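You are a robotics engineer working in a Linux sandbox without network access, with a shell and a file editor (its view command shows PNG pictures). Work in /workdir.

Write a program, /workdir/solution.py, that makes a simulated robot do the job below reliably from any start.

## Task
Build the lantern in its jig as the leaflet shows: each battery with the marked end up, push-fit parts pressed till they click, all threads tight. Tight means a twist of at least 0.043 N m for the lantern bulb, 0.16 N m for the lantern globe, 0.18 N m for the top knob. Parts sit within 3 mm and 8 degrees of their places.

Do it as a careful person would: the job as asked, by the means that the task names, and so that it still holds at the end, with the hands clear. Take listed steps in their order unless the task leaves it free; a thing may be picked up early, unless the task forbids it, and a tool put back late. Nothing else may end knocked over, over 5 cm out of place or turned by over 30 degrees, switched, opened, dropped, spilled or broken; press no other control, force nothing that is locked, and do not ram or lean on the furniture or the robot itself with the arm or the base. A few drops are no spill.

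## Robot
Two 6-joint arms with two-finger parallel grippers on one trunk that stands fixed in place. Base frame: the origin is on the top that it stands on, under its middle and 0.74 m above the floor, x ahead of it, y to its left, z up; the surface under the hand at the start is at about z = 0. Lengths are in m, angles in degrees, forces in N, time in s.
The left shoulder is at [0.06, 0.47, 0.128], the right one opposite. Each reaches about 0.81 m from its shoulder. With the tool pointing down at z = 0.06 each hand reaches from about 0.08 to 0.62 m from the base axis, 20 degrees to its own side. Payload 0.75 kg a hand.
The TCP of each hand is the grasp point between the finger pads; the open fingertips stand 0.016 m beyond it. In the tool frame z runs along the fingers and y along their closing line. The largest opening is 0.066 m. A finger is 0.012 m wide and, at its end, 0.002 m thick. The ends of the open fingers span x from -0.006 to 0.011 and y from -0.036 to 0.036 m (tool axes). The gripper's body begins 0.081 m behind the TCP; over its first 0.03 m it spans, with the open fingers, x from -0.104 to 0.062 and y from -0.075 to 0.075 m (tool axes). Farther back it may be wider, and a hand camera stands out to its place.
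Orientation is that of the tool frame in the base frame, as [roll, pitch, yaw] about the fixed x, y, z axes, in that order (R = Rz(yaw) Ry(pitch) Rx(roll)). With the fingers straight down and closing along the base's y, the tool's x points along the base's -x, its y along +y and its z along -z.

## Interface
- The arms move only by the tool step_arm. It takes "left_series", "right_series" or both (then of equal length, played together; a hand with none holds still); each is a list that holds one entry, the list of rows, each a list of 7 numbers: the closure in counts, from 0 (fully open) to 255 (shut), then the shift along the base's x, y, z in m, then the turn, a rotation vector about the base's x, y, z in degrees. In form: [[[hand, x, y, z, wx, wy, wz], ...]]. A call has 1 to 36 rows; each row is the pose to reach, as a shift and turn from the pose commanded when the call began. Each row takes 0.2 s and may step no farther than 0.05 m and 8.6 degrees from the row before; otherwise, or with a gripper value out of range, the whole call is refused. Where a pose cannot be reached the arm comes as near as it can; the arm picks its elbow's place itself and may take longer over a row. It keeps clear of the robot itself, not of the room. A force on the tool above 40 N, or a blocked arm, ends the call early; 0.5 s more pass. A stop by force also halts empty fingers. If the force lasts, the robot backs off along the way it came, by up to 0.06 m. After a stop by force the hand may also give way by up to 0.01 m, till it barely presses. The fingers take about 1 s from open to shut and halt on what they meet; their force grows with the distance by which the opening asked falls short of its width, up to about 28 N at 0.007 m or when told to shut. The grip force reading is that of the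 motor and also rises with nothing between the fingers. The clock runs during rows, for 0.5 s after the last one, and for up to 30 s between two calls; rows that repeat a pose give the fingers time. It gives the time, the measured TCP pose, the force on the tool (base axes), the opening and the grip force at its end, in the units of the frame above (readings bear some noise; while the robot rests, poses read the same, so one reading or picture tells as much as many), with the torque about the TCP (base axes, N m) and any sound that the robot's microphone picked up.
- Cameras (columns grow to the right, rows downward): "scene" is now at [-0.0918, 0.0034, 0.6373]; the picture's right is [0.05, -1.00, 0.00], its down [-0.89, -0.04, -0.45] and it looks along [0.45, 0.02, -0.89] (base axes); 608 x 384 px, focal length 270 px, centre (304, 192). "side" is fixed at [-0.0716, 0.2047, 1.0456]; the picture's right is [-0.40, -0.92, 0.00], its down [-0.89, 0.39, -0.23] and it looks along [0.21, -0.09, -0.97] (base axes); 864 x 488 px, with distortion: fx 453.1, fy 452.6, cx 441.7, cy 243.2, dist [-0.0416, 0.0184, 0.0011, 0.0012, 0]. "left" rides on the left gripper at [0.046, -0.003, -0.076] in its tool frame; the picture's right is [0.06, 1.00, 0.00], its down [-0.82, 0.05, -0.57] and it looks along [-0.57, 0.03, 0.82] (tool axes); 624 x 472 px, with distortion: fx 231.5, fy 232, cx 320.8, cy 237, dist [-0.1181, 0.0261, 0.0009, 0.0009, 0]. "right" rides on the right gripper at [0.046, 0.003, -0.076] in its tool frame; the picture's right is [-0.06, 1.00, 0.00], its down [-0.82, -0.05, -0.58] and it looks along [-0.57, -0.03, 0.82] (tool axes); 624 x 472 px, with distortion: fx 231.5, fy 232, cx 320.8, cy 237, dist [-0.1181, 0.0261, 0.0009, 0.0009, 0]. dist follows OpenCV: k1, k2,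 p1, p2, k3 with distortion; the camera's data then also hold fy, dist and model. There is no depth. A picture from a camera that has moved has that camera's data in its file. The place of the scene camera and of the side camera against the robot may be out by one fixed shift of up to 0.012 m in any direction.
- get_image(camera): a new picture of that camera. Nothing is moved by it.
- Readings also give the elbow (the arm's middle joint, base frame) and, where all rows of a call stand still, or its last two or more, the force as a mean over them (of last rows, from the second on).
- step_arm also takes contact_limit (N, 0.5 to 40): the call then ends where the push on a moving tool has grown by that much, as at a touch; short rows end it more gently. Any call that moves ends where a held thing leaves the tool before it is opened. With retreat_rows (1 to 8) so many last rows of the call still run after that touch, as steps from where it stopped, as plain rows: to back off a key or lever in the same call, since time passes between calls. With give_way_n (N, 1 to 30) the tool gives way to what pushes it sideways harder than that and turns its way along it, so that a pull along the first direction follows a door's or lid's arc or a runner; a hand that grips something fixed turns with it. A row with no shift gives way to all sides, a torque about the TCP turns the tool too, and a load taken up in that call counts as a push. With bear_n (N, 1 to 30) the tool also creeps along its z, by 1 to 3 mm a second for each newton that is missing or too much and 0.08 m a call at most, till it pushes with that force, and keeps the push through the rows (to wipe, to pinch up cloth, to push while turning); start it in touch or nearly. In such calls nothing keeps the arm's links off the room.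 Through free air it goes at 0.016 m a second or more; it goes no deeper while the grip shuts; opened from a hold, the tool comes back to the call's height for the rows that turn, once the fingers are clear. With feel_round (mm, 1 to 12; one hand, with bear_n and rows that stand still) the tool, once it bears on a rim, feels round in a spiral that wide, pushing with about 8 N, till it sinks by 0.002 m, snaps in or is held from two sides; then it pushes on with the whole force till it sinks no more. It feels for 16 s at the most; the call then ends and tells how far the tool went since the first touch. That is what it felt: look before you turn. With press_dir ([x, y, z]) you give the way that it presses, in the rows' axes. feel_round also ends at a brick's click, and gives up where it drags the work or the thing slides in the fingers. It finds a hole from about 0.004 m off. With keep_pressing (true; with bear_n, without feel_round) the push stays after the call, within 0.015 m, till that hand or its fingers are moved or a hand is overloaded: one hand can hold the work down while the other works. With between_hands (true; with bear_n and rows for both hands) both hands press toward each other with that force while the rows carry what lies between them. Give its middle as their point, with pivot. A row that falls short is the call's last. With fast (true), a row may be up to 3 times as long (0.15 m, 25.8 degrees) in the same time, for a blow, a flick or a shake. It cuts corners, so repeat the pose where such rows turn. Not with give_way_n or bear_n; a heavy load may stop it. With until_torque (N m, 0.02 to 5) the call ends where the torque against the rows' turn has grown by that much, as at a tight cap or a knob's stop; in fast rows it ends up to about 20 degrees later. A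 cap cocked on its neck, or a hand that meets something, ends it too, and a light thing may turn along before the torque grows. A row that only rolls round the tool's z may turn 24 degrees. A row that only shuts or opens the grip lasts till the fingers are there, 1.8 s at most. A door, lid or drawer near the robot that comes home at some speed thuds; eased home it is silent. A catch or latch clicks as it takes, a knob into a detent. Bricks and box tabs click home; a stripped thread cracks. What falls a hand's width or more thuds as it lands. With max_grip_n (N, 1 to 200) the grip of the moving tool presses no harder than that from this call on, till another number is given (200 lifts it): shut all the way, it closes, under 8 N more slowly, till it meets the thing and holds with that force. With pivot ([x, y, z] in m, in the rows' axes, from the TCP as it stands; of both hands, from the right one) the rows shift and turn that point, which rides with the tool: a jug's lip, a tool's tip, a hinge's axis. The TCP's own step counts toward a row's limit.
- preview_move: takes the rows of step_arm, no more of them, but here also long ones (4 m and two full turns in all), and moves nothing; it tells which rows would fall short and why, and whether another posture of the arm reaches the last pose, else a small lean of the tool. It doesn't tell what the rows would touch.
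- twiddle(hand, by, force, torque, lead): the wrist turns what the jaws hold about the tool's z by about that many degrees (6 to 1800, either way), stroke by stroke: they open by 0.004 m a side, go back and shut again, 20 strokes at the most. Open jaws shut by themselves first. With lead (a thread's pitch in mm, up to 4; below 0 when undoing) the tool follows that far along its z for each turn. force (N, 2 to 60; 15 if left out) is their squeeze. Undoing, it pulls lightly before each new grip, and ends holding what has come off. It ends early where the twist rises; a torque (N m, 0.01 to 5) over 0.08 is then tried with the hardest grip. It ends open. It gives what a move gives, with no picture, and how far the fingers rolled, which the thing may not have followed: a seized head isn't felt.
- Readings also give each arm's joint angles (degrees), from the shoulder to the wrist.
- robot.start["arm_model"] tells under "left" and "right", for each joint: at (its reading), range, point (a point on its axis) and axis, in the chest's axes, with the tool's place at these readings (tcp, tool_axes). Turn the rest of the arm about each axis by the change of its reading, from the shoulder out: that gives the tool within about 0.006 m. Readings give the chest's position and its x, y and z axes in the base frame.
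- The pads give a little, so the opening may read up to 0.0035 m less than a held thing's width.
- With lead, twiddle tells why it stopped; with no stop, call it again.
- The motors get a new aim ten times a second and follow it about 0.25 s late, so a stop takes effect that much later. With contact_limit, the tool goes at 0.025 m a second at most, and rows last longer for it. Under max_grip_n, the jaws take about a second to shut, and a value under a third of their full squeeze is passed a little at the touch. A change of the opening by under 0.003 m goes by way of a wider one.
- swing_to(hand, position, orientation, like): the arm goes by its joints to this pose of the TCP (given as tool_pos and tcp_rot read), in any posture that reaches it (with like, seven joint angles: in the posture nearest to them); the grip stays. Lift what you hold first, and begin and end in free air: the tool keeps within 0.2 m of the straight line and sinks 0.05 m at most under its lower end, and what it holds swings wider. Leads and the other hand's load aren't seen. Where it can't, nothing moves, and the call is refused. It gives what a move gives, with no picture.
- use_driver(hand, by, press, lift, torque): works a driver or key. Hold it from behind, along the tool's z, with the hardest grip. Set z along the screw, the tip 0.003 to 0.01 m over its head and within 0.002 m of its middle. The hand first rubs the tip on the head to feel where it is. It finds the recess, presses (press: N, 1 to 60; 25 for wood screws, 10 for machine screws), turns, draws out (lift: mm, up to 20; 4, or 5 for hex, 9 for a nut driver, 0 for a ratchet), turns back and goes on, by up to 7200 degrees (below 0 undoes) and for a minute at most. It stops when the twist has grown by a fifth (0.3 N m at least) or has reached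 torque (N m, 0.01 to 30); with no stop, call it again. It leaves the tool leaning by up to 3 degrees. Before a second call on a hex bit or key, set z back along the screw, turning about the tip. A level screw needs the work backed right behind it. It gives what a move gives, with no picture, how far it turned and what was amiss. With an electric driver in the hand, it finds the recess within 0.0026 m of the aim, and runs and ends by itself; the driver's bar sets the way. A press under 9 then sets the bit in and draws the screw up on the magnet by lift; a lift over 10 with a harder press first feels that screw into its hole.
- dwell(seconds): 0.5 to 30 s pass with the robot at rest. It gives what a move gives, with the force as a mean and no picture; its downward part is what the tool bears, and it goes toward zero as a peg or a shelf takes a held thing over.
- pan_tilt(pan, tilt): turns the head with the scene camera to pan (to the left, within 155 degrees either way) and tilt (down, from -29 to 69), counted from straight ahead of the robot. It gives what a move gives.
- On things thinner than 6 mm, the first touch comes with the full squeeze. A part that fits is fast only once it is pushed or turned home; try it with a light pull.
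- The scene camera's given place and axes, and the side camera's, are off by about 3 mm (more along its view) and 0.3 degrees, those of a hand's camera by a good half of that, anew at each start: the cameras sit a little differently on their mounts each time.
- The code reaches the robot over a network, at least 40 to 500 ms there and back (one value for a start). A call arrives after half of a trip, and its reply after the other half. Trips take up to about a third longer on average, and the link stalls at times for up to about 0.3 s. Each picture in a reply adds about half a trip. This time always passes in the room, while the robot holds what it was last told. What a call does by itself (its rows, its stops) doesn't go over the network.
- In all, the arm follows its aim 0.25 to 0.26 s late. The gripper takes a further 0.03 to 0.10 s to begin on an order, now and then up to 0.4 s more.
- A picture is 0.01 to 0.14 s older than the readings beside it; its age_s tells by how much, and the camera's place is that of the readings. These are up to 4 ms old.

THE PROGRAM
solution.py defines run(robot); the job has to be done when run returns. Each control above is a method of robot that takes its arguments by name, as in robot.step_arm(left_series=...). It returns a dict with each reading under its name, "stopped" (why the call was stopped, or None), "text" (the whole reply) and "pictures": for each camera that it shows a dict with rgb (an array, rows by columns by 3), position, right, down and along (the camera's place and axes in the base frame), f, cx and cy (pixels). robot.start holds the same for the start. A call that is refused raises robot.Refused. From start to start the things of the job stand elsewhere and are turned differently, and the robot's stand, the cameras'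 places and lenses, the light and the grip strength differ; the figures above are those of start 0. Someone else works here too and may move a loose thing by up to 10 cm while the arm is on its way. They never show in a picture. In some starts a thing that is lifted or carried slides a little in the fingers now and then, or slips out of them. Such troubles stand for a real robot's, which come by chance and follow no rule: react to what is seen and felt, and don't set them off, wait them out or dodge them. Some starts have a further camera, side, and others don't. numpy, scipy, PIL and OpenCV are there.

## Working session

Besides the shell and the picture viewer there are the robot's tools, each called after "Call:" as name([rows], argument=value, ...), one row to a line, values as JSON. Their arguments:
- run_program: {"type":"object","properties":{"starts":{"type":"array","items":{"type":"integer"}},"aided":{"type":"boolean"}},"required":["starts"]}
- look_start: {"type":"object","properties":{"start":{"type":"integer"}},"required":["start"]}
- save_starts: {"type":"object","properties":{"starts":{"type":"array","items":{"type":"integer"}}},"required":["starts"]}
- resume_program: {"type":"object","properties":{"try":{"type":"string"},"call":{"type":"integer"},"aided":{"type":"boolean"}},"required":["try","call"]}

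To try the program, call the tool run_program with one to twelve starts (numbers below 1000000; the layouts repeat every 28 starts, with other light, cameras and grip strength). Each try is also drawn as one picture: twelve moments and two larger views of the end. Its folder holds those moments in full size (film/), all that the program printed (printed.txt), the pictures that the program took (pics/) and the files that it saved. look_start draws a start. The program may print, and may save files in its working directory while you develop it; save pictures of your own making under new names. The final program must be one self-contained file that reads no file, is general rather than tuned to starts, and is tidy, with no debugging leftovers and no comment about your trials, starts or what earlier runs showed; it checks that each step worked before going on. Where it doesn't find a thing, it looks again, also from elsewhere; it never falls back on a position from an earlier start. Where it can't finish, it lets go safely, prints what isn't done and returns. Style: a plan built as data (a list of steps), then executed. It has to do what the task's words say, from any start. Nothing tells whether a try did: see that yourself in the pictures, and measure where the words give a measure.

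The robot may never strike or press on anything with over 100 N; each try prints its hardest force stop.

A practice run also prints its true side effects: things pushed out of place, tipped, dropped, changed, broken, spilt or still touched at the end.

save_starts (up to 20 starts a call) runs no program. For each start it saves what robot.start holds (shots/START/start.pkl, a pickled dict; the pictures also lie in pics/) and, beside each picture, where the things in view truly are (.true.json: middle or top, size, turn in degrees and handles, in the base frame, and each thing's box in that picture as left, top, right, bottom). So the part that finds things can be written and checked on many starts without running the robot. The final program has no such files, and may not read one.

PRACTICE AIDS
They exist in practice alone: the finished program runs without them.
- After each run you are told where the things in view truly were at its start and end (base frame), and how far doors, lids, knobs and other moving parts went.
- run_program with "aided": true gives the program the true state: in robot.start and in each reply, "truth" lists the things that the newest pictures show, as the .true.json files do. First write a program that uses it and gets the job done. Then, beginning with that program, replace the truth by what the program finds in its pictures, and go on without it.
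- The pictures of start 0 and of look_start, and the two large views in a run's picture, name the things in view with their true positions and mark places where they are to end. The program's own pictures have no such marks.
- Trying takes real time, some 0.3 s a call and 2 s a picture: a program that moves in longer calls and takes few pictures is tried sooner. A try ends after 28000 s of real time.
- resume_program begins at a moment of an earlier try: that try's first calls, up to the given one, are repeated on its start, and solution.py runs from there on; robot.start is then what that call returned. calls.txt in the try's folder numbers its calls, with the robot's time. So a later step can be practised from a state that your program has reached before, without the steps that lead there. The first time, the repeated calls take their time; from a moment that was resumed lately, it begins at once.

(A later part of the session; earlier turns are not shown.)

```bash
cd /workdir; cat src/c_parts.py src/d_view.py
```

```text
# ---------------------------------------------------------------- the parts (mm, standing on z = 0)

def corners(offset):
    return [(sx * offset, sy * offset) for sx in (-1, 1) for sy in (-1, 1)]


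def rod(radius, z0, z1, top, side=None, at=(0, 0), **options):
    return Prism(Outline(radius, at), z0, z1, top, side, **options)


def slab(half, z0, z1, top, side=None, at=(0, 0), corner=0.0, **options):
    return Prism(Outline(half, at, corner), z0, z1, top, side, **options)


def bore(size, z0, z1, colour, at=(0, 0)):
    return Outline(size, at), z0, z1, colour


def ring(outer, inner, z0, z1, top, side=None, inside=None, at=(0, 0), **options):
    return rod(outer, z0, z1, top, side, at, holes=[bore(inner, z0, z1, inside or top, at)], **options)


def capped(radius, height, chamfer, colour, hole, inside):
    return [rod(radius, 0, height - chamfer, colour, holes=[bore(hole, 0, 9, inside)]),
            Taper(radius, radius - chamfer, height - chamfer, height, colour, edges='t')]


WELLS, POSTS, LEGS = corners(23), corners(43.3), [(0, -36.2), (0, 36.2)]
BAR_HOLES, BULB_HOLE = [(0, y) for y in (45, 0, -45, -90)], (0, 90)

SHAPES = {
    'base': [
        slab((56.1, 56.1), 3, 37.4, 'yellow', 'ochre', corner=7, edges='t', trust=0.5,
             holes=[bore(16.9, 9.4, 99, 'well', at) for at in WELLS]),
        slab((53.1, 53.1), 37.4, 46, 'yellow', 'ochre', corner=6, edges='th',
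             holes=[bore(16.9, 0, 46, 'ochre', at) for at in WELLS]),
        rod(4.85, 46, 82.6, 'black', edges='tf'),
        slab((68, 78), 0, 3, 'white', edges=''),
        *[rod(8.1, 9.4, 9.9, 'gold', at=at, edges='t') for at in WELLS],
        *[slab(half, 46, 46.1, 'black', at=(x, y), edges='t', trust=0.4) for x, y in corners(43.7)
          for half in [(1.3, 5.5), (5.5, 1.3)][:1 + (x * y < 0)]]],
    'battery': [rod(16.4, 0, 45.7, 'red'), rod(16.4, 45.7, 59.6, 'white', edges='tf'),
                rod(4.7, 59.6, 61.4, 'white', edges='')],
    'disc': [rod(42.2, 0, 3, 'green', edges='tb'), ring(38.3, 27, 3, 3.1, 'gold', inside='green', edges='th'),
             ring(12, 5.2, 3, 15, 'black', inside='pit')],
    'cover': [
        slab((55.4, 55.4), 0, 54.4, 'black', corner=7, edges='tb', trust=0.15),
        ring(26.4, 23.8, 54.4, 68.9, 'yellow', 'ochre', 'well'),
        rod(11.2, 54.4, 88.3, 'white', 'chalk', holes=[bore(5.2, 76, 99, 'black')], edges='tf'),
        Taper(11.2, 10.2, 88.3, 89.3, 'white', holes=[bore(5.2, 76, 89.3, 'black')], edges='th', trust=0.6),
        rod(4, 54.4, 63.4, 'white', at=(-43.3, 0), edges='tf'),
        *[ring(9.6, 6.1, 54.4, 64, 'yellow', 'ochre', 'well', at) for at in POSTS]],
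    'cone': [rod(22.5, 0, 17.6, 'any', holes=[bore(11.25, 0, 17.6, 'gloom')], edges='tb', trust=0.25),
             Taper(22.5, 15.6, 17.6, 26.8, 'mirror', 'any', holes=[bore(11.25, 0, 26.8, 'gloom')], edges='th')],
    'button': capped(8.8, 15, 0.8, 'red', 4.2, 'well'),
    'bulb': [rod(4.85, 0, 11, 'chalk', edges='bf', trust=0.6), Taper(4.85, 8.5, 11, 18, 'cream', edges=''),
             rod(8.5, 18, 31, 'cream'), Taper(8.5, 6, 31, 36.3, 'cream', edges='t')],
    'tube': [rod(14.5, 0, 47.8, 'white', 'mirror', holes=[bore(11.45, 0, 23, 'slate'), bore(11.45, 25, 47.8, 'slate')])],
    'gasket': [ring(30.1, 26.9, 0, 7.8, 'orange')],
    'globe': [rod(29.8, 80, 87.5, 'black'), rod(4, 87.5, 123.3, 'steel', edges='f', trust=0.7),
              ring(30, 27, 0, 6, 'slate', edges='b', trust=0.7), rod(29.5, 6, 80, 'glass', edges='')],
    'bar': [rod(5.95, 0, 102.7, 'mirror', 'any')],
    'hood': [
        slab((56.4, 56.4), 0, 6, 'yellow', 'ochre', corner=7, edges='th',
             holes=[bore(6.7, 0, 6, 'well', at) for at in POSTS]),
        ring(19, 4.4, 6, 18, 'yellow', 'ochre', 'well', edges='h'),
        *[slab((8.75, 8.75), 6, 15, 'black', at=at, holes=[bore((6.2, 6.2), 0, 15, 'black', at)], edges='tbf')
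          for at in LEGS]],
    'washer': [ring(13, 4.5, 0, 7.8, 'blue', inside='pit')],
    'knob': capped(15, 19.8, 1.5, 'black', 4.2, 'pit'),
    'handle': [slab((6.4, 41.8), 64, 75.5, 'black', corner=1), *[slab((6, 6), 0, 64, 'black', at=at) for at in LEGS]],
    'stand': [slab((20.3, 53), 0, 4, 'slate', edges='tb'),
              *[slab((9.5, 9.5), 4, 14, 'slate', at=at, edges='', holes=[bore((7, 7), 0, 14, 'pit', at)]) for at in LEGS]],
    'rack': [slab((19.5, 109.3), 0, 20.5, 'slate',
                  holes=[bore(7.3, 6, 20.5, 'pit', at) for at in BAR_HOLES] + [bore(5.7, 6, 20.5, 'pit', BULB_HOLE)])],
    'leaflet': [slab((1, 217), 0, 297, 'white', edges=''), slab((1, 36), 10, 82, 'yellow', at=(-0.2, -135), edges='tbf')],
}

# width: between the fingers; tips, under: how near the fingertips come to the foot, or from below to the top;
# period: of its symmetry about z (0: round); yaws: directions to hold it from; lying: height of its axis if it lies.
Part = namedtuple('Part', 'width tips under top period yaws lying')
PARTS = {
    'battery': Part(32.8, 39, 39, 61.4, 0, [0], 16.4),
    'disc': Part(24, 4.5, None, 15, 0, [0], None),
    'cover': Part(52.8, 56.5, None, 89.3, 360, range(0, 360, 30), None),
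    'cone': Part(45, 10, 12, 26.8, 0, [0], 22.5),
    'button': Part(17.6, 3, 3, 15, 0, [0], 8.8),
    'bulb': Part(17, 19, None, 36.3, 0, [0], 8.5),
    'tube': Part(29, 26, 26, 47.8, 0, [0], 14.5),
    'gasket': Part(60.2, 1.5, 1.5, 7.8, 0, [0], None),
    'globe': Part(59.6, 70, None, 123.3, 0, [0], 30),
    'bar': Part(12, 80, 80, 103.5, 0, [0], 6),
    'hood': Part(38, 7.8, None, 18, 180, [90], None),
    'washer': Part(26, 1.5, 1.5, 7.8, 0, [0], None),
    'knob': Part(30, 4, 4, 19.8, 0, [0], 15),
    'handle': Part(12.8, 58, None, 75.5, 180, [90], None)}
# mouth: how far above its seat the thread takes (mm); degrees: from there till tight; squeeze: to run it down with.
Thread = namedtuple('Thread', 'mouth degrees torque squeeze')
THREADS = {'bulb': Thread(4, 880, 0.043, 200), 'globe': Thread(7.5, 680, 0.16, 7), 'knob': Thread(8, 2170, 0.18, 12)}
REVERSIBLE = ('tube', 'gasket', 'bar', 'washer')
OVER, ON_SIDE = about(X, 180), about(Y, 90)
CONTENTS = {'rack': [('bar', pose(np.r_[at, 6] * MM)) for at in BAR_HOLES], 'stand': [('handle', pose(Z * 4 * MM))]}


def rests_of(kind):
    """The poses in which a thing can rest on the table at the origin, the upright one first, with their yaw periods."""
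    if kind not in PARTS:
        return [(pose(rot=about(Y, 26 * (kind == 'leaflet'))), 180 if kind == 'stand' else 360)]
    part = PARTS[kind]
    rests = [(pose(), part.period)]
    if kind not in REVERSIBLE + ('cover', 'globe'):
        rests.append((pose(Z * part.top * MM, OVER), part.period))
    if kind == 'bar':
        rests.append((pose(Z * 6 * MM), 0))
    if part.lying:
        rests.append((pose(np.array([-part.top / 2, 0, part.lying]) * MM, ON_SIDE), 180 if kind in REVERSIBLE else 360))
    return rests


def finger_shape(width):
    outline = [(-3, -0.3, 16.3), (9.5, -0.3, 16.3), (-3, 2.5, 16.3), (9.5, 2.5, 16.3),
               (-15, -0.3, -60), (28, -0.3, -60), (-15, 32, -60), (28, 32, -60)]
    return [Hull([(x, side * (width / MM / 2 + y), z) for x, y, z in outline], 'finger') for side in (-1, 1)]

# ---------------------------------------------------------------- pictures

class View:
    """One picture with its lens and its place (camera to base frame).

    doubt is the covariance of that place; hands, robot_balls and last_row tell what of it the robot hides.
    """

    def __init__(self, picture):
        self.rgb = np.asarray(picture['rgb'])[..., :3].astype(np.float32)
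        self.smooth = cv2.GaussianBlur(self.rgb, (0, 0), 0.7)
        self.focal = np.array([picture['f'], picture.get('fy', picture['f'])], float)
        self.centre = np.array([picture['cx'], picture['cy']], float) - 0.5
        self.dist = np.array(picture.get('dist', np.zeros(5)), float)
        axes = np.array([picture['right'], picture['down'], picture['along']], float).T
        self.where = pose(picture['position'], Rotation.from_matrix(axes).as_matrix())
        self.size = np.array(self.rgb.shape[1::-1])
        self.doubt, self.traits, self.lattices = spread(0, 0), None, {}
        self.hands, self.robot_balls, self.last_row = [], [], self.size[1]

    @property
    def eye(self):
        return self.where[:3, 3]

    def exact(self):
        """The same view with no doubt about its place, to measure things against the camera itself."""
        twin = copy(self)
        twin.doubt = spread(0, 0)
        return twin

    def distort(self, flat):
        k1, k2, p1, p2, k3 = self.dist
        x, y = flat[..., 0], flat[..., 1]
        r2 = np.minimum(x * x + y * y, 9.0)
        gain = 1 + r2 * (k1 + r2 * (k2 + r2 * k3))
        return np.stack([x * gain + 2 * p1 * x * y + p2 * (r2 + 2 * x * x),
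                         y * gain + 2 * p2 * x * y + p1 * (r2 + 2 * y * y)], -1)

    def image_of(self, local):
        """Pixels of points given in the camera's frame."""
        return self.centre + self.focal * self.distort(local[..., :2] / np.maximum(local[..., 2:], 1e-3))

    def project(self, points):
        return self.image_of(apply(inverse(self.where), points))

    def rays(self, pixels):
        want = (np.asarray(pixels, float) - self.centre) / self.focal
        flat = want.copy()
        for _ in range(12):
            flat = np.clip(flat + want - self.distort(flat), -3, 3)
        return unit(np.concatenate([flat, np.ones_like(flat[..., :1])], -1)) @ self.where[:3, :3].T

    def lattice(self, step):
        """Evenly spaced pixels and their rays."""
        if step not in self.lattices:
            pixels = np.stack(np.meshgrid(*(np.arange(0, n, step) for n in self.size)), -1).reshape(-1, 2)
            self.lattices[step] = pixels, self.rays(pixels) @ self.where[:3, :3]
        pixels, rays = self.lattices[step]
        return pixels, rays @ self.where[:3, :3].T

    def inside(self, pixels, margin=2):
        return np.all((pixels >= margin) & (pixels <= self.size - 1 - margin), axis=-1)

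    def colours(self, pixels):
        grid = np.asarray(pixels, np.float32)
        rows = grid.reshape(len(grid), -1, 2)
        out = cv2.remap(self.smooth, rows[..., 0], rows[..., 1], cv2.INTER_CUBIC, borderMode=cv2.BORDER_REPLICATE)
        return out.reshape(grid.shape[:-1] + (3,))


TONE = np.array([[0.23, 0.23, 0.23], [0.8, -0.8, 0.0], [0.4, 0.4, -0.8]]).T


class Edges:
    """The visible edge samples of a body in a view, and the colour step expected across each."""

    def __init__(self, view, body, others=()):
        self.view = view
        points, tangents, trust, run = body.edges(view.eye)
        world = apply(body.where, points)
        pixels = view.project(world)
        along = view.project(world + 1e-4 * tangents @ body.where[:3, :3].T) - pixels
        normals = unit(np.c_[-along[:, 1], along[:, 0]])
        rays = np.vstack([unit(world - view.eye), view.rays(pixels - 1.2 * normals), view.rays(pixels + 1.2 * normals)])
        own, own_colour = (a.reshape(3, -1) for a in body.cast(view.eye, rays))
        other, other_colour = (a.reshape(3, -1) for a in nearest_hit(view.hands + list(others), view.eye, rays))
        distance = np.linalg.norm(world - view.eye, axis=1)
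        colour = np.where(own <= other, own_colour, other_colour)
        self.step = (PALETTE[colour[2]] - PALETTE[colour[1]]) @ TONE
        self.any = (colour[1:] >= COLOUR_ID['mirror']).any(axis=0)
        keep = (view.inside(pixels, 4) & (own[0] > distance - 0.4 * MM) & (other.min(axis=0) > distance - 1.5 * MM)
                & ((np.linalg.norm(self.step, axis=1) > 15) | (self.any & (colour[1] != colour[2])))
                & ((world - view.eye) @ view.where[:3, 2] > 0.02))
        self.step = unit(self.step)
        self.points, self.pixels, self.normals, self.trust, self.run = points, pixels, normals, trust, run
        self.keep(keep)

    def keep(self, which):
        for name in ('points', 'pixels', 'normals', 'trust', 'run', 'step', 'any'):
            setattr(self, name, getattr(self, name)[which])

    def __len__(self):
        return len(self.points)

    def strength(self, slope):
        """How well colour slopes (samples by places by 3) match the expected steps."""
        size = np.linalg.norm(slope, axis=-1) + 1e-6
        agree = np.where(self.any[:, None], 0.7, np.einsum('nkc,nc->nk', slope, self.step) / size)
        return size * np.clip(agree * 2, 0, 1)

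    def search(self, reach):
        """Per sample: how far along its normal the edge lies (pixels), and how clear it is (0 to 1)."""
        offsets = np.arange(-2 * reach - 2, 2 * reach + 3) / 2
        tone = self.view.colours(self.pixels[:, None] + offsets[:, None] * self.normals[:, None]) @ TONE
        strength = self.strength(tone[:, 2:] - tone[:, :-2])
        offsets = offsets[1:-1]
        left, middle, right = strength[:, :-2], strength[:, 1:-1], strength[:, 2:]
        liking = np.sqrt(middle) * ((middle >= left) & (middle > right)) * np.exp(-0.5 * (offsets[1:-1] / reach) ** 2)
        best = np.arange(len(self)), liking.argmax(axis=1)
        bend = np.minimum(left[best] - 2 * middle[best] + right[best], -1e-6)
        offset = offsets[1:-1][best[1]] + 0.25 * np.clip((left[best] - right[best]) / bend, -1, 1)
        return offset, np.clip((middle[best] - 2.0) / 5, 0, 1) * (liking[best] > 0)

    def best_shift(self, reach):
        """The shift of the whole outline in the picture that fits best."""
        reach = int(reach)
        slope_x, slope_y = (cv2.Sobel(self.view.smooth, cv2.CV_32F, *d, scale=0.125) @ TONE for d in ((1, 0), (0, 1)))
        pad = ((reach, reach), (reach, reach), (0, 0))
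        slope_x, slope_y = np.pad(slope_x, pad), np.pad(slope_y, pad)
        total = np.zeros((2 * reach + 1, 2 * reach + 1))
        for i in range(0, len(self), 1 + len(self) // 200):
            u, v = np.round(self.pixels[i]).astype(int)
            window = np.s_[v:v + 2 * reach + 1, u:u + 2 * reach + 1]
            slope = slope_x[window] * self.normals[i, 0] + slope_y[window] * self.normals[i, 1]
            score = 0.6 * np.linalg.norm(slope, axis=-1) if self.any[i] else slope @ self.step[i]
            total += np.clip(score / 10, -0.3, 1)
        v, u = np.unravel_index(cv2.GaussianBlur(total, (0, 0), 0.8).argmax(), total.shape)
        return np.array([u - reach, v - reach], float)
```

```bash
cd /workdir; cat src/e_fit.py src/f_arm.py src/g_room.py
```

```text
# ---------------------------------------------------------------- fitting shapes to pictures

def spread(mm, degrees):
    """A covariance of a pose from its standard deviations (one or three numbers each)."""
    return np.diag(np.r_[np.ones(3) * mm * MM, np.radians(np.ones(3) * degrees)] ** 2)


def level_spread(where, mm, degrees):
    """The same for a body at a pose, with the deviations given along and about the base's axes."""
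    return carried(spread(mm, degrees), pose(rot=where[:3, :3]))


def carried(cov, rel):
    """A pose covariance seen from a frame that lies at rel in the original one."""
    rot, lever = rel[:3, :3].T, np.cross(rel[:3, 3], np.eye(3))
    move = np.block([[rot, rot @ lever], [np.zeros((3, 3)), rot]])
    return move @ cov @ move.T


class Sighting:
    """The edges of a body as found in one view."""

    def __init__(self, view, body, others, reach):
        self.view, self.reach = view, reach
        self.edges = Edges(view, body, others)
        self.count = len(self.edges)
        if self.count:
            offset, self.clear = self.edges.search(reach)
            self.found = self.edges.pixels + offset[:, None] * self.edges.normals

    def misses(self, where):
        return ((self.view.project(apply(where, self.edges.points)) - self.found) * self.edges.normals).sum(axis=1)

    def equations(self, where):
        """Normal equations of the robust fit, for a step in the body's own axes."""
        if not self.count:
            return np.zeros((6, 6)), np.zeros(6)
        miss = self.misses(where)
        slopes = np.array([(self.misses(nudged(where, 1e-6 * step)) - miss) / 1e-6 for step in np.eye(6)])
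        weight = self.clear * self.edges.trust / (1 + (miss / (0.25 * self.reach)) ** 2) / 0.6 ** 2
        return (slopes * weight) @ slopes.T, slopes @ (weight * miss)

    def agreement(self, where):
        """The share of the visible outline that the picture confirms."""
        if not self.count:
            return 0.0
        return float(np.average(self.clear * (np.abs(self.misses(where)) < 1.0), weights=self.edges.trust))


class Fit:
    """The pose of a body from one or more views, starting at body.where with covariance prior.

    Each view may be off by its own doubt; others are bodies that may hide this one.
    """

    def __init__(self, body, views, prior, others=(), start=None, reaches=(6, 4, 2.5, 2)):
        count = len(views) + 1
        steps = np.zeros((count, 6))
        steps[0] = 0 if start is None else gap(body.where, start)
        stiffness = np.zeros((6 * count, 6 * count))
        stiffness[:6, :6] = np.linalg.inv(prior)
        for i, view in enumerate(views, 1):
            doubt = carried(view.doubt, inverse(view.where) @ body.where) + spread(0.05, 0.05)
            stiffness[6 * i:6 * i + 6, 6 * i:6 * i + 6] = np.linalg.inv(doubt)
        for reach in reaches:
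            self.sightings = [Sighting(view, Body(body.solids, nudged(body.where, steps[0] + steps[i])), others, reach)
                              for i, view in enumerate(views, 1)]
            for _ in range(3):
                lhs, rhs = stiffness.copy(), stiffness @ steps.ravel()
                for i, sighting in enumerate(self.sightings, 1):
                    h, g = sighting.equations(nudged(body.where, steps[0] + steps[i]))
                    both = np.r_[0:6, 6 * i:6 * i + 6]
                    lhs[np.ix_(both, both)] += np.tile(h, (2, 2))
                    rhs[both] += np.tile(g, 2)
                steps -= np.linalg.solve(lhs, rhs).reshape(count, 6)
        self.step = steps[0]
        self.where = nudged(body.where, steps[0])
        self.cov = np.linalg.inv(lhs)[:6, :6]
        self.seen_at = [nudged(body.where, steps[0] + own) for own in steps[1:]]
        self.agreements = [s.agreement(w) for s, w in zip(self.sightings, self.seen_at)]
        self.count = sum(s.count for s in self.sightings)
        self.support = sum(a * s.count for a, s in zip(self.agreements, self.sightings))
        self.agreement = self.support / max(self.count, 1)


def swung_to_match(view, body, reach, others=()):
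    """The body's pose, swung about the camera by up to so many pixels to where its outline fits best."""
    edges = Edges(view, body, others)
    if len(edges) < 8:
        return body.where
    pixel = view.project(apply(body.where, edges.points.mean(axis=0)))
    rot = swing(view.rays(pixel), view.rays(pixel + edges.best_shift(reach)))
    return pose(view.eye, rot) @ pose(-view.eye) @ body.where

# ---------------------------------------------------------------- the arms

UPPER, FORE, HAND, BEND = 0.30585, 0.3, 0.1998, 0.1959
JOINT_LOW = np.radians([-172, -100, 22, -170, 8, -171])
JOINT_HIGH = np.radians([172, 67, 172, 170, 118, 171])
FRICTION, FRICTION_PER_REACH = np.radians([0.13, 0.1, 0.46, 0.13, 0.19, 0.15]), np.radians([0, 2.25, 0, 0, 0, 0])
FULL_OPENING = 0.066
DOWN = np.diag([-1.0, 1.0, -1.0])


class Trouble(Exception):
    """Something did not work out."""


def tool_down(yaw=0.0, lean=0.0, roll=0.0):
    """Fingers down, the hand's camera looking toward yaw; lean swings the fingers that way too."""
    return about(Z, yaw) @ about(Y, -lean) @ about(X, roll) @ DOWN


def spin(axis, angles):
    out = np.zeros(np.shape(angles) + (3, 3))
    a, b = (axis + 1) % 3, (axis + 2) % 3
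    out[..., axis, axis] = 1
    out[..., a, a] = out[..., b, b] = np.cos(angles)
    out[..., b, a], out[..., a, b] = np.sin(angles), -np.sin(angles)
    return out


class Linkage:
    """The geometry of one arm. Joint angles are in radians, without the dummy third joint."""

    def __init__(self, start, name):
        model = start['arm_model'][name]
        self.shoulder = np.round(start['chest position'], 3) + model['point'][1]
        self.sense = np.sign(model['axis'][0][2])

    def chain(self, q):
        """Elbow, wrist, tool pose and forearm rotation, for one posture or an array of them."""
        waist = spin(2, self.sense * q[..., 0])
        elbow = self.shoulder + UPPER * (waist @ spin(1, q[..., 1] + BEND))[..., 2]
        fore = waist @ spin(1, q[..., 1] + q[..., 2]) @ spin(2, self.sense * q[..., 3])
        wrist = elbow + FORE * fore[..., 2]
        tool = np.zeros(q.shape[:-1] + (4, 4))
        tool[..., :3, :3] = fore @ spin(1, q[..., 4]) @ spin(2, self.sense * q[..., 5])
        tool[..., :3, 3], tool[..., 3, 3] = wrist + HAND * tool[..., :3, 2], 1
        return elbow, wrist, tool, fore

    def tool(self, q):
        return self.chain(q)[2]

    def joints(self, tool, near=None):
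        """The posture for a tool pose, or None if it is too far away."""
        x, y, z = tool[:3, 3] - HAND * tool[:3, 2] - self.shoulder
        reach = np.linalg.norm([x, y, z])
        if not 0.1 < reach < UPPER + FORE - 1e-4:
            return None
        fold = np.arccos((reach ** 2 - UPPER ** 2 - FORE ** 2) / (2 * UPPER * FORE))
        lift = np.arctan2(np.hypot(x, y), z) - np.arctan2(FORE * np.sin(fold), UPPER + FORE * np.cos(fold))
        waist = np.arctan2(y, x)
        rot = (spin(2, waist) @ spin(1, lift + fold)).T @ tool[:3, :3]
        q = np.array([waist, lift - BEND, fold + BEND, np.arctan2(rot[1, 2], rot[0, 2]),
                      np.arccos(np.clip(rot[2, 2], -1, 1)), np.arctan2(rot[2, 1], -rot[2, 0])])
        q[[0, 3, 5]] *= self.sense
        if near is not None:
            q[5] = near[5] + wrap(q[5] - near[5], 2 * np.pi)
        return q


class Arm:
    """One arm: its calibration, what it reads, and moves that make up for the joints' friction.

    error holds the six joint offsets, the wrist's sag and the step from the camera's given mount to its real one.
    """

    def __init__(self, robot, name):
        self.robot, self.name = robot, name
        self.link = Linkage(robot.start, name)
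        self.error = np.r_[np.zeros(6), np.radians(0.3), np.zeros(6)]
        self.held, self.in_hand, self.closure, self.heard = None, None, 0, set()
        self.read(robot.start)
        self.mount = inverse(self.link.tool(self.q)) @ View(robot.start['pictures'][name]).where
        self.command, self.trust = self.q.copy(), 0.0

    def read(self, reply):
        rot = Rotation.from_euler('xyz', reply[self.name + '_tcp_rot'], degrees=True).as_matrix()
        angles = np.radians(np.delete(reply[self.name + '_joint angles'], 2))
        exact = self.link.joints(pose(reply[self.name + '_tool_pos'], rot), angles)
        self.q = angles if exact is None or np.abs(exact - angles).max() > 0.05 else exact
        self.width = reply[self.name + '_grip_width']
        self.force = np.array(reply.get(self.name + '_mean force', reply[self.name + '_ft_force']))
        self.twist = reply[self.name + '_moment'][2]
        self.heard |= {sound for sound in ('snap', 'pop') if re.search('heard:.*' + sound, reply['text'])}
        self.reply = reply

    def offsets(self, q, error):
        _, _, tool, fore = self.link.chain(q)
        weight = np.cross(tool[:3, 2], -Z) * error[6]
        return error[:6] + np.r_[0, 0, 0, self.link.sense * fore[:, 2] @ weight, fore[:, 1] @ weight, 0]

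    def tool_at(self, q, error=None):
        return self.link.tool(q + self.offsets(q, self.error if error is None else error))

    def camera_at(self, q, error=None):
        error = self.error if error is None else error
        return nudged(self.tool_at(q, error) @ self.mount, error[7:])

    @property
    def tool(self):
        return self.tool_at(self.q)

    def posture(self, tool, near=None, margin=0.0):
        """The joint readings at which the real tool has this pose, or None beyond the joints' range."""
        real = self.link.joints(tool, near)
        if real is None:
            return None
        q = real - self.offsets(real, self.error)
        low, high = JOINT_LOW + margin, JOINT_HIGH - margin
        if near is not None:
            low, high = np.minimum(low, near - 0.02), np.maximum(high, near + 0.02)
        return q if np.all((q > low) & (q < high)) else None

    def rows(self, commands, closure):
        origin = self.link.tool(self.command)
        return [[closure, *(t[:3, 3] - origin[:3, 3]), *np.degrees(turn_of(t[:3, :3] @ origin[:3, :3].T))]
                for t in self.link.tool(np.array(commands))]

    def friction(self, q):
        """By how much each joint's command has to lead for the joint to move."""
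        return FRICTION + FRICTION_PER_REACH * np.linalg.norm((self.link.chain(q)[1] - self.link.shoulder)[:2])

    def send(self, commands, **options):
        """Plays joint commands, one a row; a stop on the way is a trouble."""
        rows = [[float(v) for v in row] for row in self.rows(commands, self.closure)]
        try:
            self.read(self.robot.step_arm(**{self.name + '_series': [rows]}, **options))
        except self.robot.Refused as reason:
            raise Trouble(f'the {self.name} arm refused a move: {reason}')
        self.command = np.array(commands[-1])
        if 'commanded pose is now' in self.reply['text'] or 'out of reach' in self.reply['text']:
            self.forget_command()
            if 'bear_n' not in options or 'left the tool' in self.reply['text']:
                raise Trouble(f"the {self.name} arm was stopped: {self.reply['stopped'] or 'out of reach'}")

    def forget_command(self):
        self.command, self.trust = self.q.copy(), 0.0

    def follow(self, postures, pace=1.0, free=True):
        """Runs through postures on straight lines in joint space; in free air it learns from the miss."""
        def lead(before, goal, at):
            return np.sign(goal - before) * (np.abs(goal - before) > np.radians(0.05)) * self.friction(at)

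        start, commands = self.q, [self.command]
        aims = [goal + lead(before, goal, goal) for before, goal in zip([start] + list(postures), postures)]
        if free and np.abs(postures[0] - start).max() > 0.01:
            aims.insert(0, start + lead(start, postures[0], start))
        for aim in aims:
            tools = self.link.tool(np.linspace(commands[-1], aim, 11))
            steps = np.array([gap(a, b) for a, b in zip(tools, tools[1:])]) * 10
            size = max(np.linalg.norm(steps[:, :3], axis=1).max() / 0.046, np.linalg.norm(steps[:, 3:], axis=1).max() / 0.14)
            commands += list(np.linspace(commands[-1], aim, int(size / pace) + 2)[1:])
        commands += [aims[-1]] * int(np.abs(commands[-1] - commands[-2]).max() > 0.04)
        for i in range(1, len(commands), 30):
            self.send(commands[i:i + 30])
        if free:
            self.trust *= np.exp(-np.abs(self.q - start).max() / 0.5)
            moved = np.abs(postures[-1] - ([start] + list(postures))[-2]) > np.radians(0.05)
            self.command = self.command - moved * (postures[-1] - self.q) / (1.2 + self.trust)
            self.trust = min(self.trust + 1, 2.0)

    def straight(self, tool, pace=1.0, free=True):
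        """Moves the tool on a straight line."""
        start = self.tool
        way = gap(start, tool)
        count = int(max(np.linalg.norm(way[:3]) / 0.04, np.linalg.norm(way[3:]) / 0.14)) + 1
        postures = [self.posture(nudged(start, way * (i + 1) / count), self.q) for i in range(count)]
        if any(q is None for q in postures):
            raise Trouble(f'the {self.name} arm cannot reach there')
        self.follow(postures, pace, free)

    def miss(self, tool, tip=(0, 0, 0)):
        """How far a point that rides with the tool is from where it would be at that pose (base axes)."""
        return apply(tool, tip) - apply(self.tool, tip)

    def settle(self, tool, tip=(0, 0, 0), across=0.7 * MM, height=1.0 * MM, degrees=0.7, tries=6):
        """Nudges the joints till the tip is at its place; tells whether it got there."""
        for attempt in range(tries + 1):
            miss = self.miss(tool, tip)
            lean = np.degrees(np.linalg.norm(gap(self.tool, tool)[3:]))
            if np.linalg.norm(miss[:2]) < across and abs(miss[2]) < height and lean < degrees:
                return True
            if attempt < tries:
                self.straight(tool)
        return False

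    def aim_fingers(self, width):
        """Sets the opening that the next move asks for; a width of 0 squeezes."""
        self.closure = float(np.clip(255 * (1 - width / FULL_OPENING), 0, 255))

    def grip(self, width, **options):
        """Lets the joints rest and opens or shuts the fingers."""
        self.aim_fingers(width)
        self.send([self.q], **options)

    def holds(self, kind):
        return abs(self.width / MM + 1 - PARTS[kind].width) < 3.5

    def bear(self, newtons, **options):
        """Lets the robot's own control push straight down."""
        self.send([self.command] * 6, bear_n=newtons, press_dir=[0, 0, -1], **options)
        self.forget_command()

# ---------------------------------------------------------------- keeping clear

FINGER = np.array([(x, side * radius, z, radius) for side in (-1, 1) for z, radius, xs in (
    (13.5, 2.5, (-2, 3, 8)), (8, 3, (-2, 3, 8)), (1, 4.5, (-2, 3, 8)), (-8, 6.5, (-2, 8)), (-19, 9, (-2, 9)),
    (-33, 12, (-2, 11)), (-50, 16, (0, 14)), (-70, 20, (0, 14))) for x in xs]) * MM
PALM = np.array([(46, 0, -80, 16)] + [(x, y, -96, 16) for x in np.linspace(-89, 47, 8) for y in np.linspace(-60, 60, 7)]
                + [(x, y, -135, 36) for x in (-75, -25, 25) for y in (-42, 0, 42)]) * MM
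FINGER_BALLS = len(FINGER)


def hand_balls(width):
    """Balls (x, y, z, radius; tool frame) that cover the fingers, the gripper's body and its camera."""
    return np.vstack([FINGER + np.sign(FINGER) * (0, width / 2, 0, 0), PALM])


def arm_balls(link, postures, hand):
    """Centres (postures by balls by 3) and radii of balls that cover the hand and the arm's links."""
    elbow, wrist, tool, _ = link.chain(postures)
    on_hand = np.einsum('nij,mj->nmi', tool[:, :3, :3], hand[:, :3]) + tool[:, None, :3, 3]
    fore = wrist[:, None] + (elbow - wrist)[:, None] * np.linspace(0, 1, 9)[:, None]
    upper = elbow[:, None] + (link.shoulder - elbow)[:, None] * np.linspace(0.15, 0.6, 4)[:, None]
    radii = np.r_[hand[:, 3], np.linspace(0.04, 0.055, 9), np.full(4, 0.05)]
    return np.concatenate([on_hand, fore, upper], axis=1), radii


def distance_to(body, points):
    """Signed distances of points from a body's prisms, holes left aside."""
    local = apply(inverse(body.where), points)
    best = np.full(local.shape[:-1], np.inf)
    for solid in body.solids:
        if solid.z1 - solid.z0 < 1 * MM:
            continue
        off = local[..., :2] - solid.outline.at
        if solid.outline.round:
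            across = np.linalg.norm(off, axis=-1) - solid.outline.size
        else:
            off = np.abs(off) - solid.outline.size
            across = np.linalg.norm(np.maximum(off, 0), axis=-1) + np.minimum(off.max(axis=-1), 0)
        along = np.maximum(solid.z0 - local[..., 2], local[..., 2] - solid.z1)
        outside = np.hypot(np.maximum(across, 0), np.maximum(along, 0))
        best = np.minimum(best, outside + np.minimum(np.maximum(across, along), 0))
    return best


def top_of(body):
    """The height of a body's highest point, at most."""
    lean = np.hypot(*body.where[2, :2])
    return max(apply(body.where, (*solid.outline.at, z))[2] + lean * np.linalg.norm(solid.outline.size)
               for solid in body.solids for z in (solid.z0, solid.z1))


def load_balls(body):
    """Balls that cover a body, in the frame in which it is placed."""
    balls = []
    for solid in body.solids:
        half = np.r_[np.ones(2) * solid.outline.size, (solid.z1 - solid.z0) / 2]
        radius = np.clip(half.min(), 6 * MM, 17 * MM)
        spans = [np.linspace(-1, 1, int(np.ceil(h / radius * 1.2)) if h > radius else 1) * max(h - radius, 0) for h in half]
        grid = np.stack(np.meshgrid(*spans), -1).reshape(-1, 3) + np.r_[solid.outline.at, (solid.z0 + solid.z1) / 2]
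        balls.append(np.c_[apply(body.where, grid), np.full(len(grid), radius)])
    return np.vstack(balls)


def clearance(centres, radii, bodies):
    """For each posture, the least gap between its balls and some bodies, up to 0.04 m."""
    least = np.full(len(centres), 0.04)
    for body in bodies:
        middle, size = body.ball
        posture, ball = np.nonzero(np.linalg.norm(centres - middle, axis=-1) - radii < size + least[:, None])
        if len(ball):
            np.minimum.at(least, posture, distance_to(body, centres[posture, ball]) - radii[ball])
    return least
```

```bash
cd /workdir; cat src/h_cell.py src/i_find.py
```

```text
# ---------------------------------------------------------------- the robot at its table

class Thing(Body):
    """A part or a fixture, with what is known of its place."""

    def __init__(self, kind, where):
        super().__init__(list(SHAPES[kind]), where)
        self.kind, self.fitted, self.failures = kind, False, Counter()


class Cell:
    """Both arms, the cameras and the things on the table; unsure holds the spaces in which anything may stand."""

    def __init__(self, robot):
        self.robot = robot
        self.left, self.right = Arm(robot, 'left'), Arm(robot, 'right')
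        self.arms = [self.left, self.right]
        self.things, self.unsure = [], []
        self.fixtures = [Body([rod(52, 0, 75, 'black'), rod(30, 0, 500, 'black'),
                               rod(40, 250, 700, 'black', at=(-60, 0))], pose())]
        self.fixtures += [Body([rod(108, 0, 25, 'black'), rod(72, 0, 150, 'black')], upright(*arm.link.shoulder[:2]))
                          for arm in self.arms]

    def other(self, arm):
        return self.right if arm is self.left else self.left

    def all(self, kind):
        return [t for t in self.things if t.kind == kind]

    def obstacles(self, *but):
        """The fixtures, and the things that no hand holds."""
        return self.fixtures + [t for t in self.things if t not in (*but, self.left.held, self.right.held)]

    def lantern(self):
        """The base and what has been fitted to it."""
        return self.all('base') + [t for t in self.things if t.fitted]

    def balls(self, arm, postures, width=None, load=True):
        hand = hand_balls(arm.width if width is None else width)
        if arm.held and load:
            hand = np.vstack([hand, load_balls(Body(arm.held.solids, arm.in_hand))])
        postures = np.atleast_2d(postures)
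        return arm_balls(arm.link, postures + arm.offsets(postures[-1], arm.error), hand)

    def room(self, arm, postures, width=None, spare=(), grasping=False):
        """The gap that the arm leaves to anything in each of these postures.

        When grasping, the load, the other arm and the gap between fingers and table don't count,
        and all but the fingers have to keep farther off.
        """
        centres, radii = self.balls(arm, postures, width, not grasping)
        wary = radii + 8 * MM * grasping * (np.arange(len(radii)) >= FINGER_BALLS)
        least = clearance(centres, wary, self.unsure + self.obstacles(*spare))
        least = np.minimum(least, (centres[..., 2] - radii)[:, FINGER_BALLS * grasping:].min(axis=1))
        if not grasping:
            others, sizes = self.balls(self.other(arm), self.other(arm).q)
            apart = np.linalg.norm(centres[:, None, ::8] - others[0, ::8, None], axis=-1).min(axis=(1, 2))
            for i in np.flatnonzero(apart < 0.25):
                least[i] = min(least[i], (cdist(centres[i], others[0]) - radii[:, None] - sizes).min())
        return least

    def waypoints(self, arm, goal):
        """Postures above the arm and above its goal, and drawn-in ones between the two."""
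        found = [arm.posture(shifted(arm.tool_at(q), Z * up), q) for q in (arm.q, goal) for up in (0.03, 0.07, 0.12, 0.2)]
        wrists = ((0.5, 0.32), (0.44, 0.39), (0.4, 0.26), (0.34, 0.42), (0.28, 0.34), (0.54, 0.25))
        for share, (radius, height), aside in product((0, 0.5, 1), wrists, (0, -25, 25)):
            q = arm.q + share * (goal - arm.q)
            wrist = arm.link.shoulder + about(Z, aside) @ spin(2, arm.link.sense * q[0]) @ (radius, 0, height)
            rot = about(Z, aside) @ arm.link.tool(q)[:3, :3]
            for rot in [rot] + [swing(rot[:, 2], -Z) @ rot] * bool(rot[2, 2] > -0.9):
                found.append(arm.posture(pose(wrist + HAND * rot[:, 2], rot), q))
        return [q for q in found if q is not None]

    def way(self, arm, goal, wanted=0.025):
        """A short series of postures that leads to the goal with room to spare."""
        nodes = np.array([arm.q, goal] + self.waypoints(arm, goal))
        ends, end_rooms = arm.link.tool(nodes[:2])[:, :3, 3], self.room(arm, nodes[:2])

        def shortfall(postures):
            eased = np.minimum(0.9 * end_rooms, end_rooms - MM) + 0.2 * cdist(arm.link.tool(postures)[:, :3, 3], ends)
            return np.maximum(np.minimum(eased.min(axis=1), wanted) - self.room(arm, postures), 0)

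        nodes = nodes[shortfall(nodes) < 5 * MM]
        effort = nodes * (1, 1, 1, 0.3, 0.5, 0.2)
        costs, checked = cdist(effort, effort) + 0.1, set()
        while True:
            total, before = shortest_path(costs, indices=0, return_predecessors=True)
            if not np.isfinite(total[1]):
                raise Trouble(f'the {arm.name} arm finds no free way')
            path = [1]
            while path[0]:
                path.insert(0, before[path[0]])
            unchecked = set(zip(path, path[1:])) - checked
            if not unchecked:
                return list(nodes[path[1:]])
            for a, b in unchecked:
                count = int((np.abs(nodes[b] - nodes[a]) / (0.03, 0.03, 0.03, 0.08, 0.06, 0.15)).max()) + 3
                short = shortfall(np.linspace(nodes[a], nodes[b], count)).max() / MM
                costs[a, b] += np.inf if short > 15 else (short / 5) ** 2
            checked |= unchecked

    def travel(self, arm, goal):
        """Takes the arm to a posture on a way that keeps clear of everything."""
        if goal is None:
            raise Trouble(f'the {arm.name} arm cannot reach there')
        arm.follow(self.way(arm, goal))

    def reach_any(self, arm, tools):
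        """Travels to the first of these tool poses that has room; tells whether there was one."""
        for tool in tools:
            goal = arm.posture(tool, margin=0.05)
            if goal is not None and self.room(arm, [goal])[0] > 0.03:
                self.travel(arm, goal)
                return True
        return False

    def rise(self, arm, space):
        """Takes an arm up out of a space."""
        for q in [arm.q] + self.waypoints(arm, arm.q):
            if clearance(*self.balls(arm, q), [space])[0] > 0.01:
                if q is arm.q:
                    return
                if self.room(arm, [q])[0] > 0.01:
                    return self.travel(arm, q)

    def park(self, arm):
        """Takes an arm out of the way, to its own side."""
        outward = 10 * np.sign(arm.link.shoulder[1])
        at = arm.link.shoulder * (1, 1, 0) + about(Z, outward) @ (0.3, 0, 0.26)
        goal = arm.posture(pose(at, tool_down(outward)))
        if np.abs(goal - arm.q).max() > 0.15:
            self.travel(arm, goal)

    def picture(self, camera, arms):
        """A new picture, in which these arms may be in the way."""
        view = View(self.robot.get_image(camera=camera)['pictures'][camera])
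        for arm in arms:
            centres, radii = self.balls(arm, arm.q)
            view.robot_balls += zip(centres[0], radii + 5 * MM)
        return view

    def look(self, arm):
        """A new picture from a hand's camera, placed by the arm's calibration."""
        view = self.picture(arm.name, [self.other(arm)])
        exact = arm.link.joints(view.where @ inverse(arm.mount), arm.q)
        arm.q = view.q = arm.q if exact is None else exact
        view.arm, view.where, view.doubt = arm, arm.camera_at(arm.q), spread(0.5, 0.2)
        view.hands, view.last_row = [Body(finger_shape(arm.width), arm.tool)], 0.55 * view.size[1]
        return view


class Calibration:
    """Finds the arms' errors and the base's place from pictures of the base taken in many postures."""

    def __init__(self, cell, base):
        self.cell, self.base, self.first_guess, self.records = cell, base, base.where, []
        arm = np.r_[np.radians([1, 1, 1, 3, 3, 3, 0.15]), np.full(3, 1.5 * MM), np.radians([0.2] * 3)]
        self.scale = np.r_[arm, arm, 15 * MM, 15 * MM, 0.7 * MM, np.radians([0.05, 0.05, 3])]
        self.expected = np.r_[cell.left.error, cell.right.error, np.zeros(6)]
        self.state, self.cov = self.expected.copy(), np.diag(self.scale ** 2)

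    def predict(self, arm, q, state):
        """The base's pose in a hand camera's frame."""
        error = state[:13] if arm is self.cell.left else state[13:26]
        return inverse(arm.camera_at(q, error)) @ nudged(self.first_guess, state[26:])

    def slopes(self, arm, q):
        here = self.predict(arm, q, self.state)
        out = np.zeros((6, len(self.state)))
        for i in np.r_[np.arange(13) + 13 * (arm is self.cell.right), 26:32]:
            out[:, i] = gap(here, self.predict(arm, q, self.state + 1e-6 * np.eye(len(self.state))[i])) / 1e-6
        return here, out

    def add(self, view):
        """Takes in one picture; tells whether the base was recognised in it."""
        _, slopes = self.slopes(view.arm, view.q)
        prior = slopes @ self.cov @ slopes.T + spread(0.3, 0.15)
        unsure = np.sqrt(np.trace(prior[:3, :3])) * view.focal[0] / np.linalg.norm(view.eye - self.base.where[:3, 3])
        start = swung_to_match(view, self.base, min(8 + 3 * unsure, 60))
        fit = Fit(self.base, [view.exact()], prior, start=start, reaches=(9, 6, 4, 2.5, 2))
        if fit.count < 60 or fit.agreement < 0.55:
            return False
        lhs, rhs = fit.sightings[0].equations(fit.where)
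        damping = np.linalg.inv(np.eye(6) + lhs @ spread(0.2, 0.08))
        self.records.append((view.arm, view.q, inverse(view.where) @ fit.where, damping @ lhs, damping @ rhs))
        self.solve()
        return True

    def solve(self):
        for _ in range(2):
            lhs, rhs = np.diag(self.scale ** -2), (self.state - self.expected) / self.scale ** 2
            self.misfits = []
            for arm, q, seen, h, g in self.records:
                here, slopes = self.slopes(arm, q)
                miss = gap(seen, here)
                self.misfits.append(np.sqrt(miss @ h @ miss / 6))
                weight = 1 if seen is self.records[-1][2] and not _ else 1 / (1 + (self.misfits[-1] / 4) ** 2)
                lhs += weight * slopes.T @ h @ slopes
                rhs += weight * slopes.T @ (h @ miss + g)
            self.cov = np.linalg.inv(lhs)
            self.state -= self.cov @ rhs
        self.cell.left.error, self.cell.right.error = self.state[:13].copy(), self.state[13:26].copy()
        self.base.where = nudged(self.first_guess, self.state[26:])



# ---------------------------------------------------------------- finding things on the table

PITCH = 3 * MM
TABLE = np.stack(np.meshgrid(np.arange(-0.11, 0.68, PITCH), np.arange(-0.4, 0.62, PITCH), indexing='ij'), -1)
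GROUND = np.dstack([TABLE, np.zeros(TABLE.shape[:2])])
IN_REACH = (TABLE[..., 0] > -0.04) & (TABLE[..., 0] < 0.61) & (TABLE[..., 1] < 0.58)
LEVELS = np.array([1, 10, 20, 32, 46, 60, 74, 88]) * MM
# A colour, how far its tint and its brightness may stray, and its traits: dark, pale, yellow, red, blue, green.
HUES = (('table', 0.03, 0.3, (0, 0, 0, 0, 0, 0)), ('white', 0.055, 0.35, (0, 1, 0, 0, 0, 0)),
        ('slate', 0.07, 0.25, (0.8, 0.2, 0, 0, 0, 0)), ('black', 0.09, 0.35, (1, 0, 0, 0, 0, 0)),
        ('yellow', 0.17, 0.5, (0, 0, 1, 0, 0, 0)), ('cream', 0.09, 0.25, (0, 0.5, 0.7, 0, 0, 0)),
        ('red', 0.25, 0.4, (0, 0, 0, 1.3, 0, 0)), ('orange', 0.2, 0.4, (0, 0, 0, 1.3, 0, 0)),
        ('blue', 0.2, 0.4, (0, 0, 0, 0, 1, 0)), ('green', 0.1, 0.3, (0.2, 0, 0, 0, 0, 1)))


def tones_of(rgb):
    """Two tints and the brightness, on a logarithmic scale."""
    return np.log(np.float32(rgb) + 20) @ np.float32([[1, 0, 0.33], [-1, -1, 0.33], [0, 1, 0.33]])


def traits_of(tones):
    odds = []
    for name, tint, brightness, _ in HUES:
        off = (tones - tones_of(PALETTE[COLOUR_ID[name]])) / np.float32([tint, tint, brightness])
        odds.append((1 + np.einsum('...i,...i', off, off) / 8) ** -5.5 / (tint * brightness))
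    odds = np.stack(odds, -1)
    return odds @ np.float32([hue[3] for hue in HUES]) / odds.sum(axis=-1, keepdims=True)


LOOKS = traits_of(tones_of(PALETTE))
LOOKS[-3:] = (0.2, 0.6, 0, 0, 0, 0), (0.1, 0.15, 0, 0, 0, 0), (0.6, 0.2, 0, 0, 0, 0)


def uncovered(view, bodies):
    """For every fourth pixel, whether it looks at the table past the robot and past these bodies."""
    pixels, rays = view.lattice(4)
    covered = (rays[:, 2] > -0.35) | (pixels[:, 1] > view.last_row)
    covered[~covered] = np.isfinite(nearest_hit(view.hands + bodies, view.eye, rays[~covered])[0])
    for centre, radius in view.robot_balls:
        covered |= meet_ball(view.eye, rays, centre, radius)
    return cv2.dilate(np.uint8(covered).reshape(pixels[-1, ::-1] // 4 + 1), np.ones((3, 3))) == 0


def trait_picture(view, known):
    """The traits of every pixel, once the table's local colour has been evened out."""
    if view.traits is None:
        tones, usable = tones_of(view.smooth), uncovered(view, known)
        small, usable = tones[::4, ::4], usable | (usable.sum() < 300)
        table = np.median(small[usable & (small[..., 2] >= np.percentile(small[usable][:, 2], 35))], axis=0)
        for leeway in (0.07, 0.04, 0.03):
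            weight = usable * np.exp(-0.5 * (((small - table) / (leeway, leeway, 0.2)) ** 2).sum(axis=-1))
            sums = cv2.GaussianBlur(np.dstack([(small - table) * weight[..., None], weight]), (0, 0), 11)
            table = table + sums[..., :3] / (sums[..., 3:] + 0.003)
        table = cv2.resize(np.float32(table), tuple(map(int, view.size)))
        view.traits = traits_of(tones - table + tones_of(PALETTE[COLOUR_ID['table']]))
    return view.traits


def likeness(body, views, others):
    """How well the colours where a body would show match it (0 to 1), and the number of pixels compared."""
    seen, expected = [np.zeros((0, 6))], [np.zeros((0, 6))]
    for view in views:
        pixels, rays = view.lattice(2)
        depth, colour = nearest_hit([body], view.eye, rays)
        shown = np.flatnonzero(np.isfinite(depth) & (pixels[:, 1] < view.last_row))
        shown = shown[nearest_hit(view.hands + others, view.eye, rays[shown])[0] > depth[shown]]
        seen.append(trait_picture(view, others)[pixels[shown, 1], pixels[shown, 0]])
        expected.append(LOOKS[colour[shown]])
    seen, expected = np.vstack(seen), np.vstack(expected)
    energy = (expected ** 2).sum() + 1e-6
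    return (seen * expected).sum() / np.sqrt(energy * ((seen ** 2).sum() + 0.05 * energy)), 4 * len(seen)


class Chart:
    """The traits seen at several levels over the table, pooled from some views; known bodies are left out."""

    def __init__(self, views, known):
        self.known = known
        self.sums = np.zeros((len(LEVELS),) + TABLE.shape[:2] + (6,), np.float32)
        self.weights = np.full((len(LEVELS),) + TABLE.shape[:2], 0.01, np.float32)
        for view in views:
            self.add(view)

    def add(self, view):
        usable = np.float32(uncovered(view, self.known))
        halves = [np.ascontiguousarray(half) for half in np.split(trait_picture(view, self.known), 2, axis=-1)]
        ground = apply(inverse(view.where), GROUND[::2, ::2])
        for i, level in enumerate(LEVELS):
            local = ground + level * view.where[2, :3]
            sharpness = (view.eye[2] - level) ** 2 / np.maximum((local ** 2).sum(axis=-1), 0.04) ** 2 / 10
            coarse = np.float32(np.dstack([view.image_of(local), sharpness * (local[..., 2] > 0.05)]))
            fine = cv2.warpAffine(coarse, 2 * np.eye(2, 3), TABLE.shape[1::-1], borderMode=cv2.BORDER_REPLICATE)
            pixels = np.ascontiguousarray(fine[..., :2])
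            weight = cv2.remap(usable, pixels / 4, None, cv2.INTER_NEAREST) * fine[..., 2]
            self.sums[i] += weight[..., None] * np.dstack([cv2.remap(half, pixels, None, cv2.INTER_LINEAR) for half in halves])
            self.weights[i] += weight

    @staticmethod
    def patterns(body):
        """For a few levels, the traits expected at the cells round a body, and last the mask of those cells."""
        middle, size = body.ball
        half = int((np.linalg.norm(middle[:2]) + size) / PITCH) + 4
        cells = np.moveaxis(np.mgrid[-half:half + 1, -half:half + 1], 0, -1).reshape(-1, 2) * PITCH
        eyes = [about(Z, 60 * i) @ about(Y, 25 * (i < 6)) @ Z * 0.35 for i in range(7)]
        highest, patterns = np.abs(LEVELS - top_of(body)).argmin(), {}
        for i in {0, highest // 2, highest}:
            points = np.c_[cells, np.full(len(cells), LEVELS[i])]
            close = distance_to(body, points) < 10 * MM
            expected = np.mean([LOOKS[nearest_hit([body], eye, unit(points[close] - eye))[1]] for eye in eyes], axis=0)
            pattern = np.zeros((len(cells), 7), np.float32)
            pattern[close] = np.c_[expected, np.ones(close.sum())]
            patterns[i] = pattern.T.reshape(7, 2 * half + 1, -1)
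        return patterns

    def matches(self, body, yaws, count):
        """The best places for a body that rests at the origin, each as (score, shift and turn)."""
        patterns, scores = self.patterns(body), []
        energy = sum((pattern[:6] ** 2).sum() for pattern in patterns.values())
        traits = {i: np.moveaxis(self.sums[i] / self.weights[i][..., None], -1, 0).copy() for i in patterns}
        for yaw in yaws:
            sums = np.zeros((7,) + TABLE.shape[:2], np.float32)
            for i, pattern in patterns.items():
                side = pattern.shape[1]
                spun = cv2.getRotationMatrix2D((side // 2, side // 2), yaw, 1)
                for total, seen, expected in zip(sums, [*traits[i], (traits[i] ** 2).sum(axis=0)], pattern):
                    if expected.max() > 0.05:
                        expected = cv2.warpAffine(expected, spun, (side, side))
                        total += cv2.filter2D(seen, -1, expected, borderType=cv2.BORDER_CONSTANT)
            scores.append(sums[:6].sum(axis=0) / np.sqrt(energy * (sums[6] + 0.05 * energy)))
        scores, found = np.array(scores) * IN_REACH, []
        for _ in range(count):
            k, row, column = np.unravel_index(scores.argmax(), scores.shape)
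            found.append((scores[k, row, column], upright(*TABLE[row, column], yaws[k])))
            alike = np.abs(wrap(np.array(yaws) - yaws[k])) < 60
            scores[alike[:, None, None] & (np.linalg.norm(TABLE - TABLE[row, column], axis=-1) < 0.02)] = -1
        return found
```

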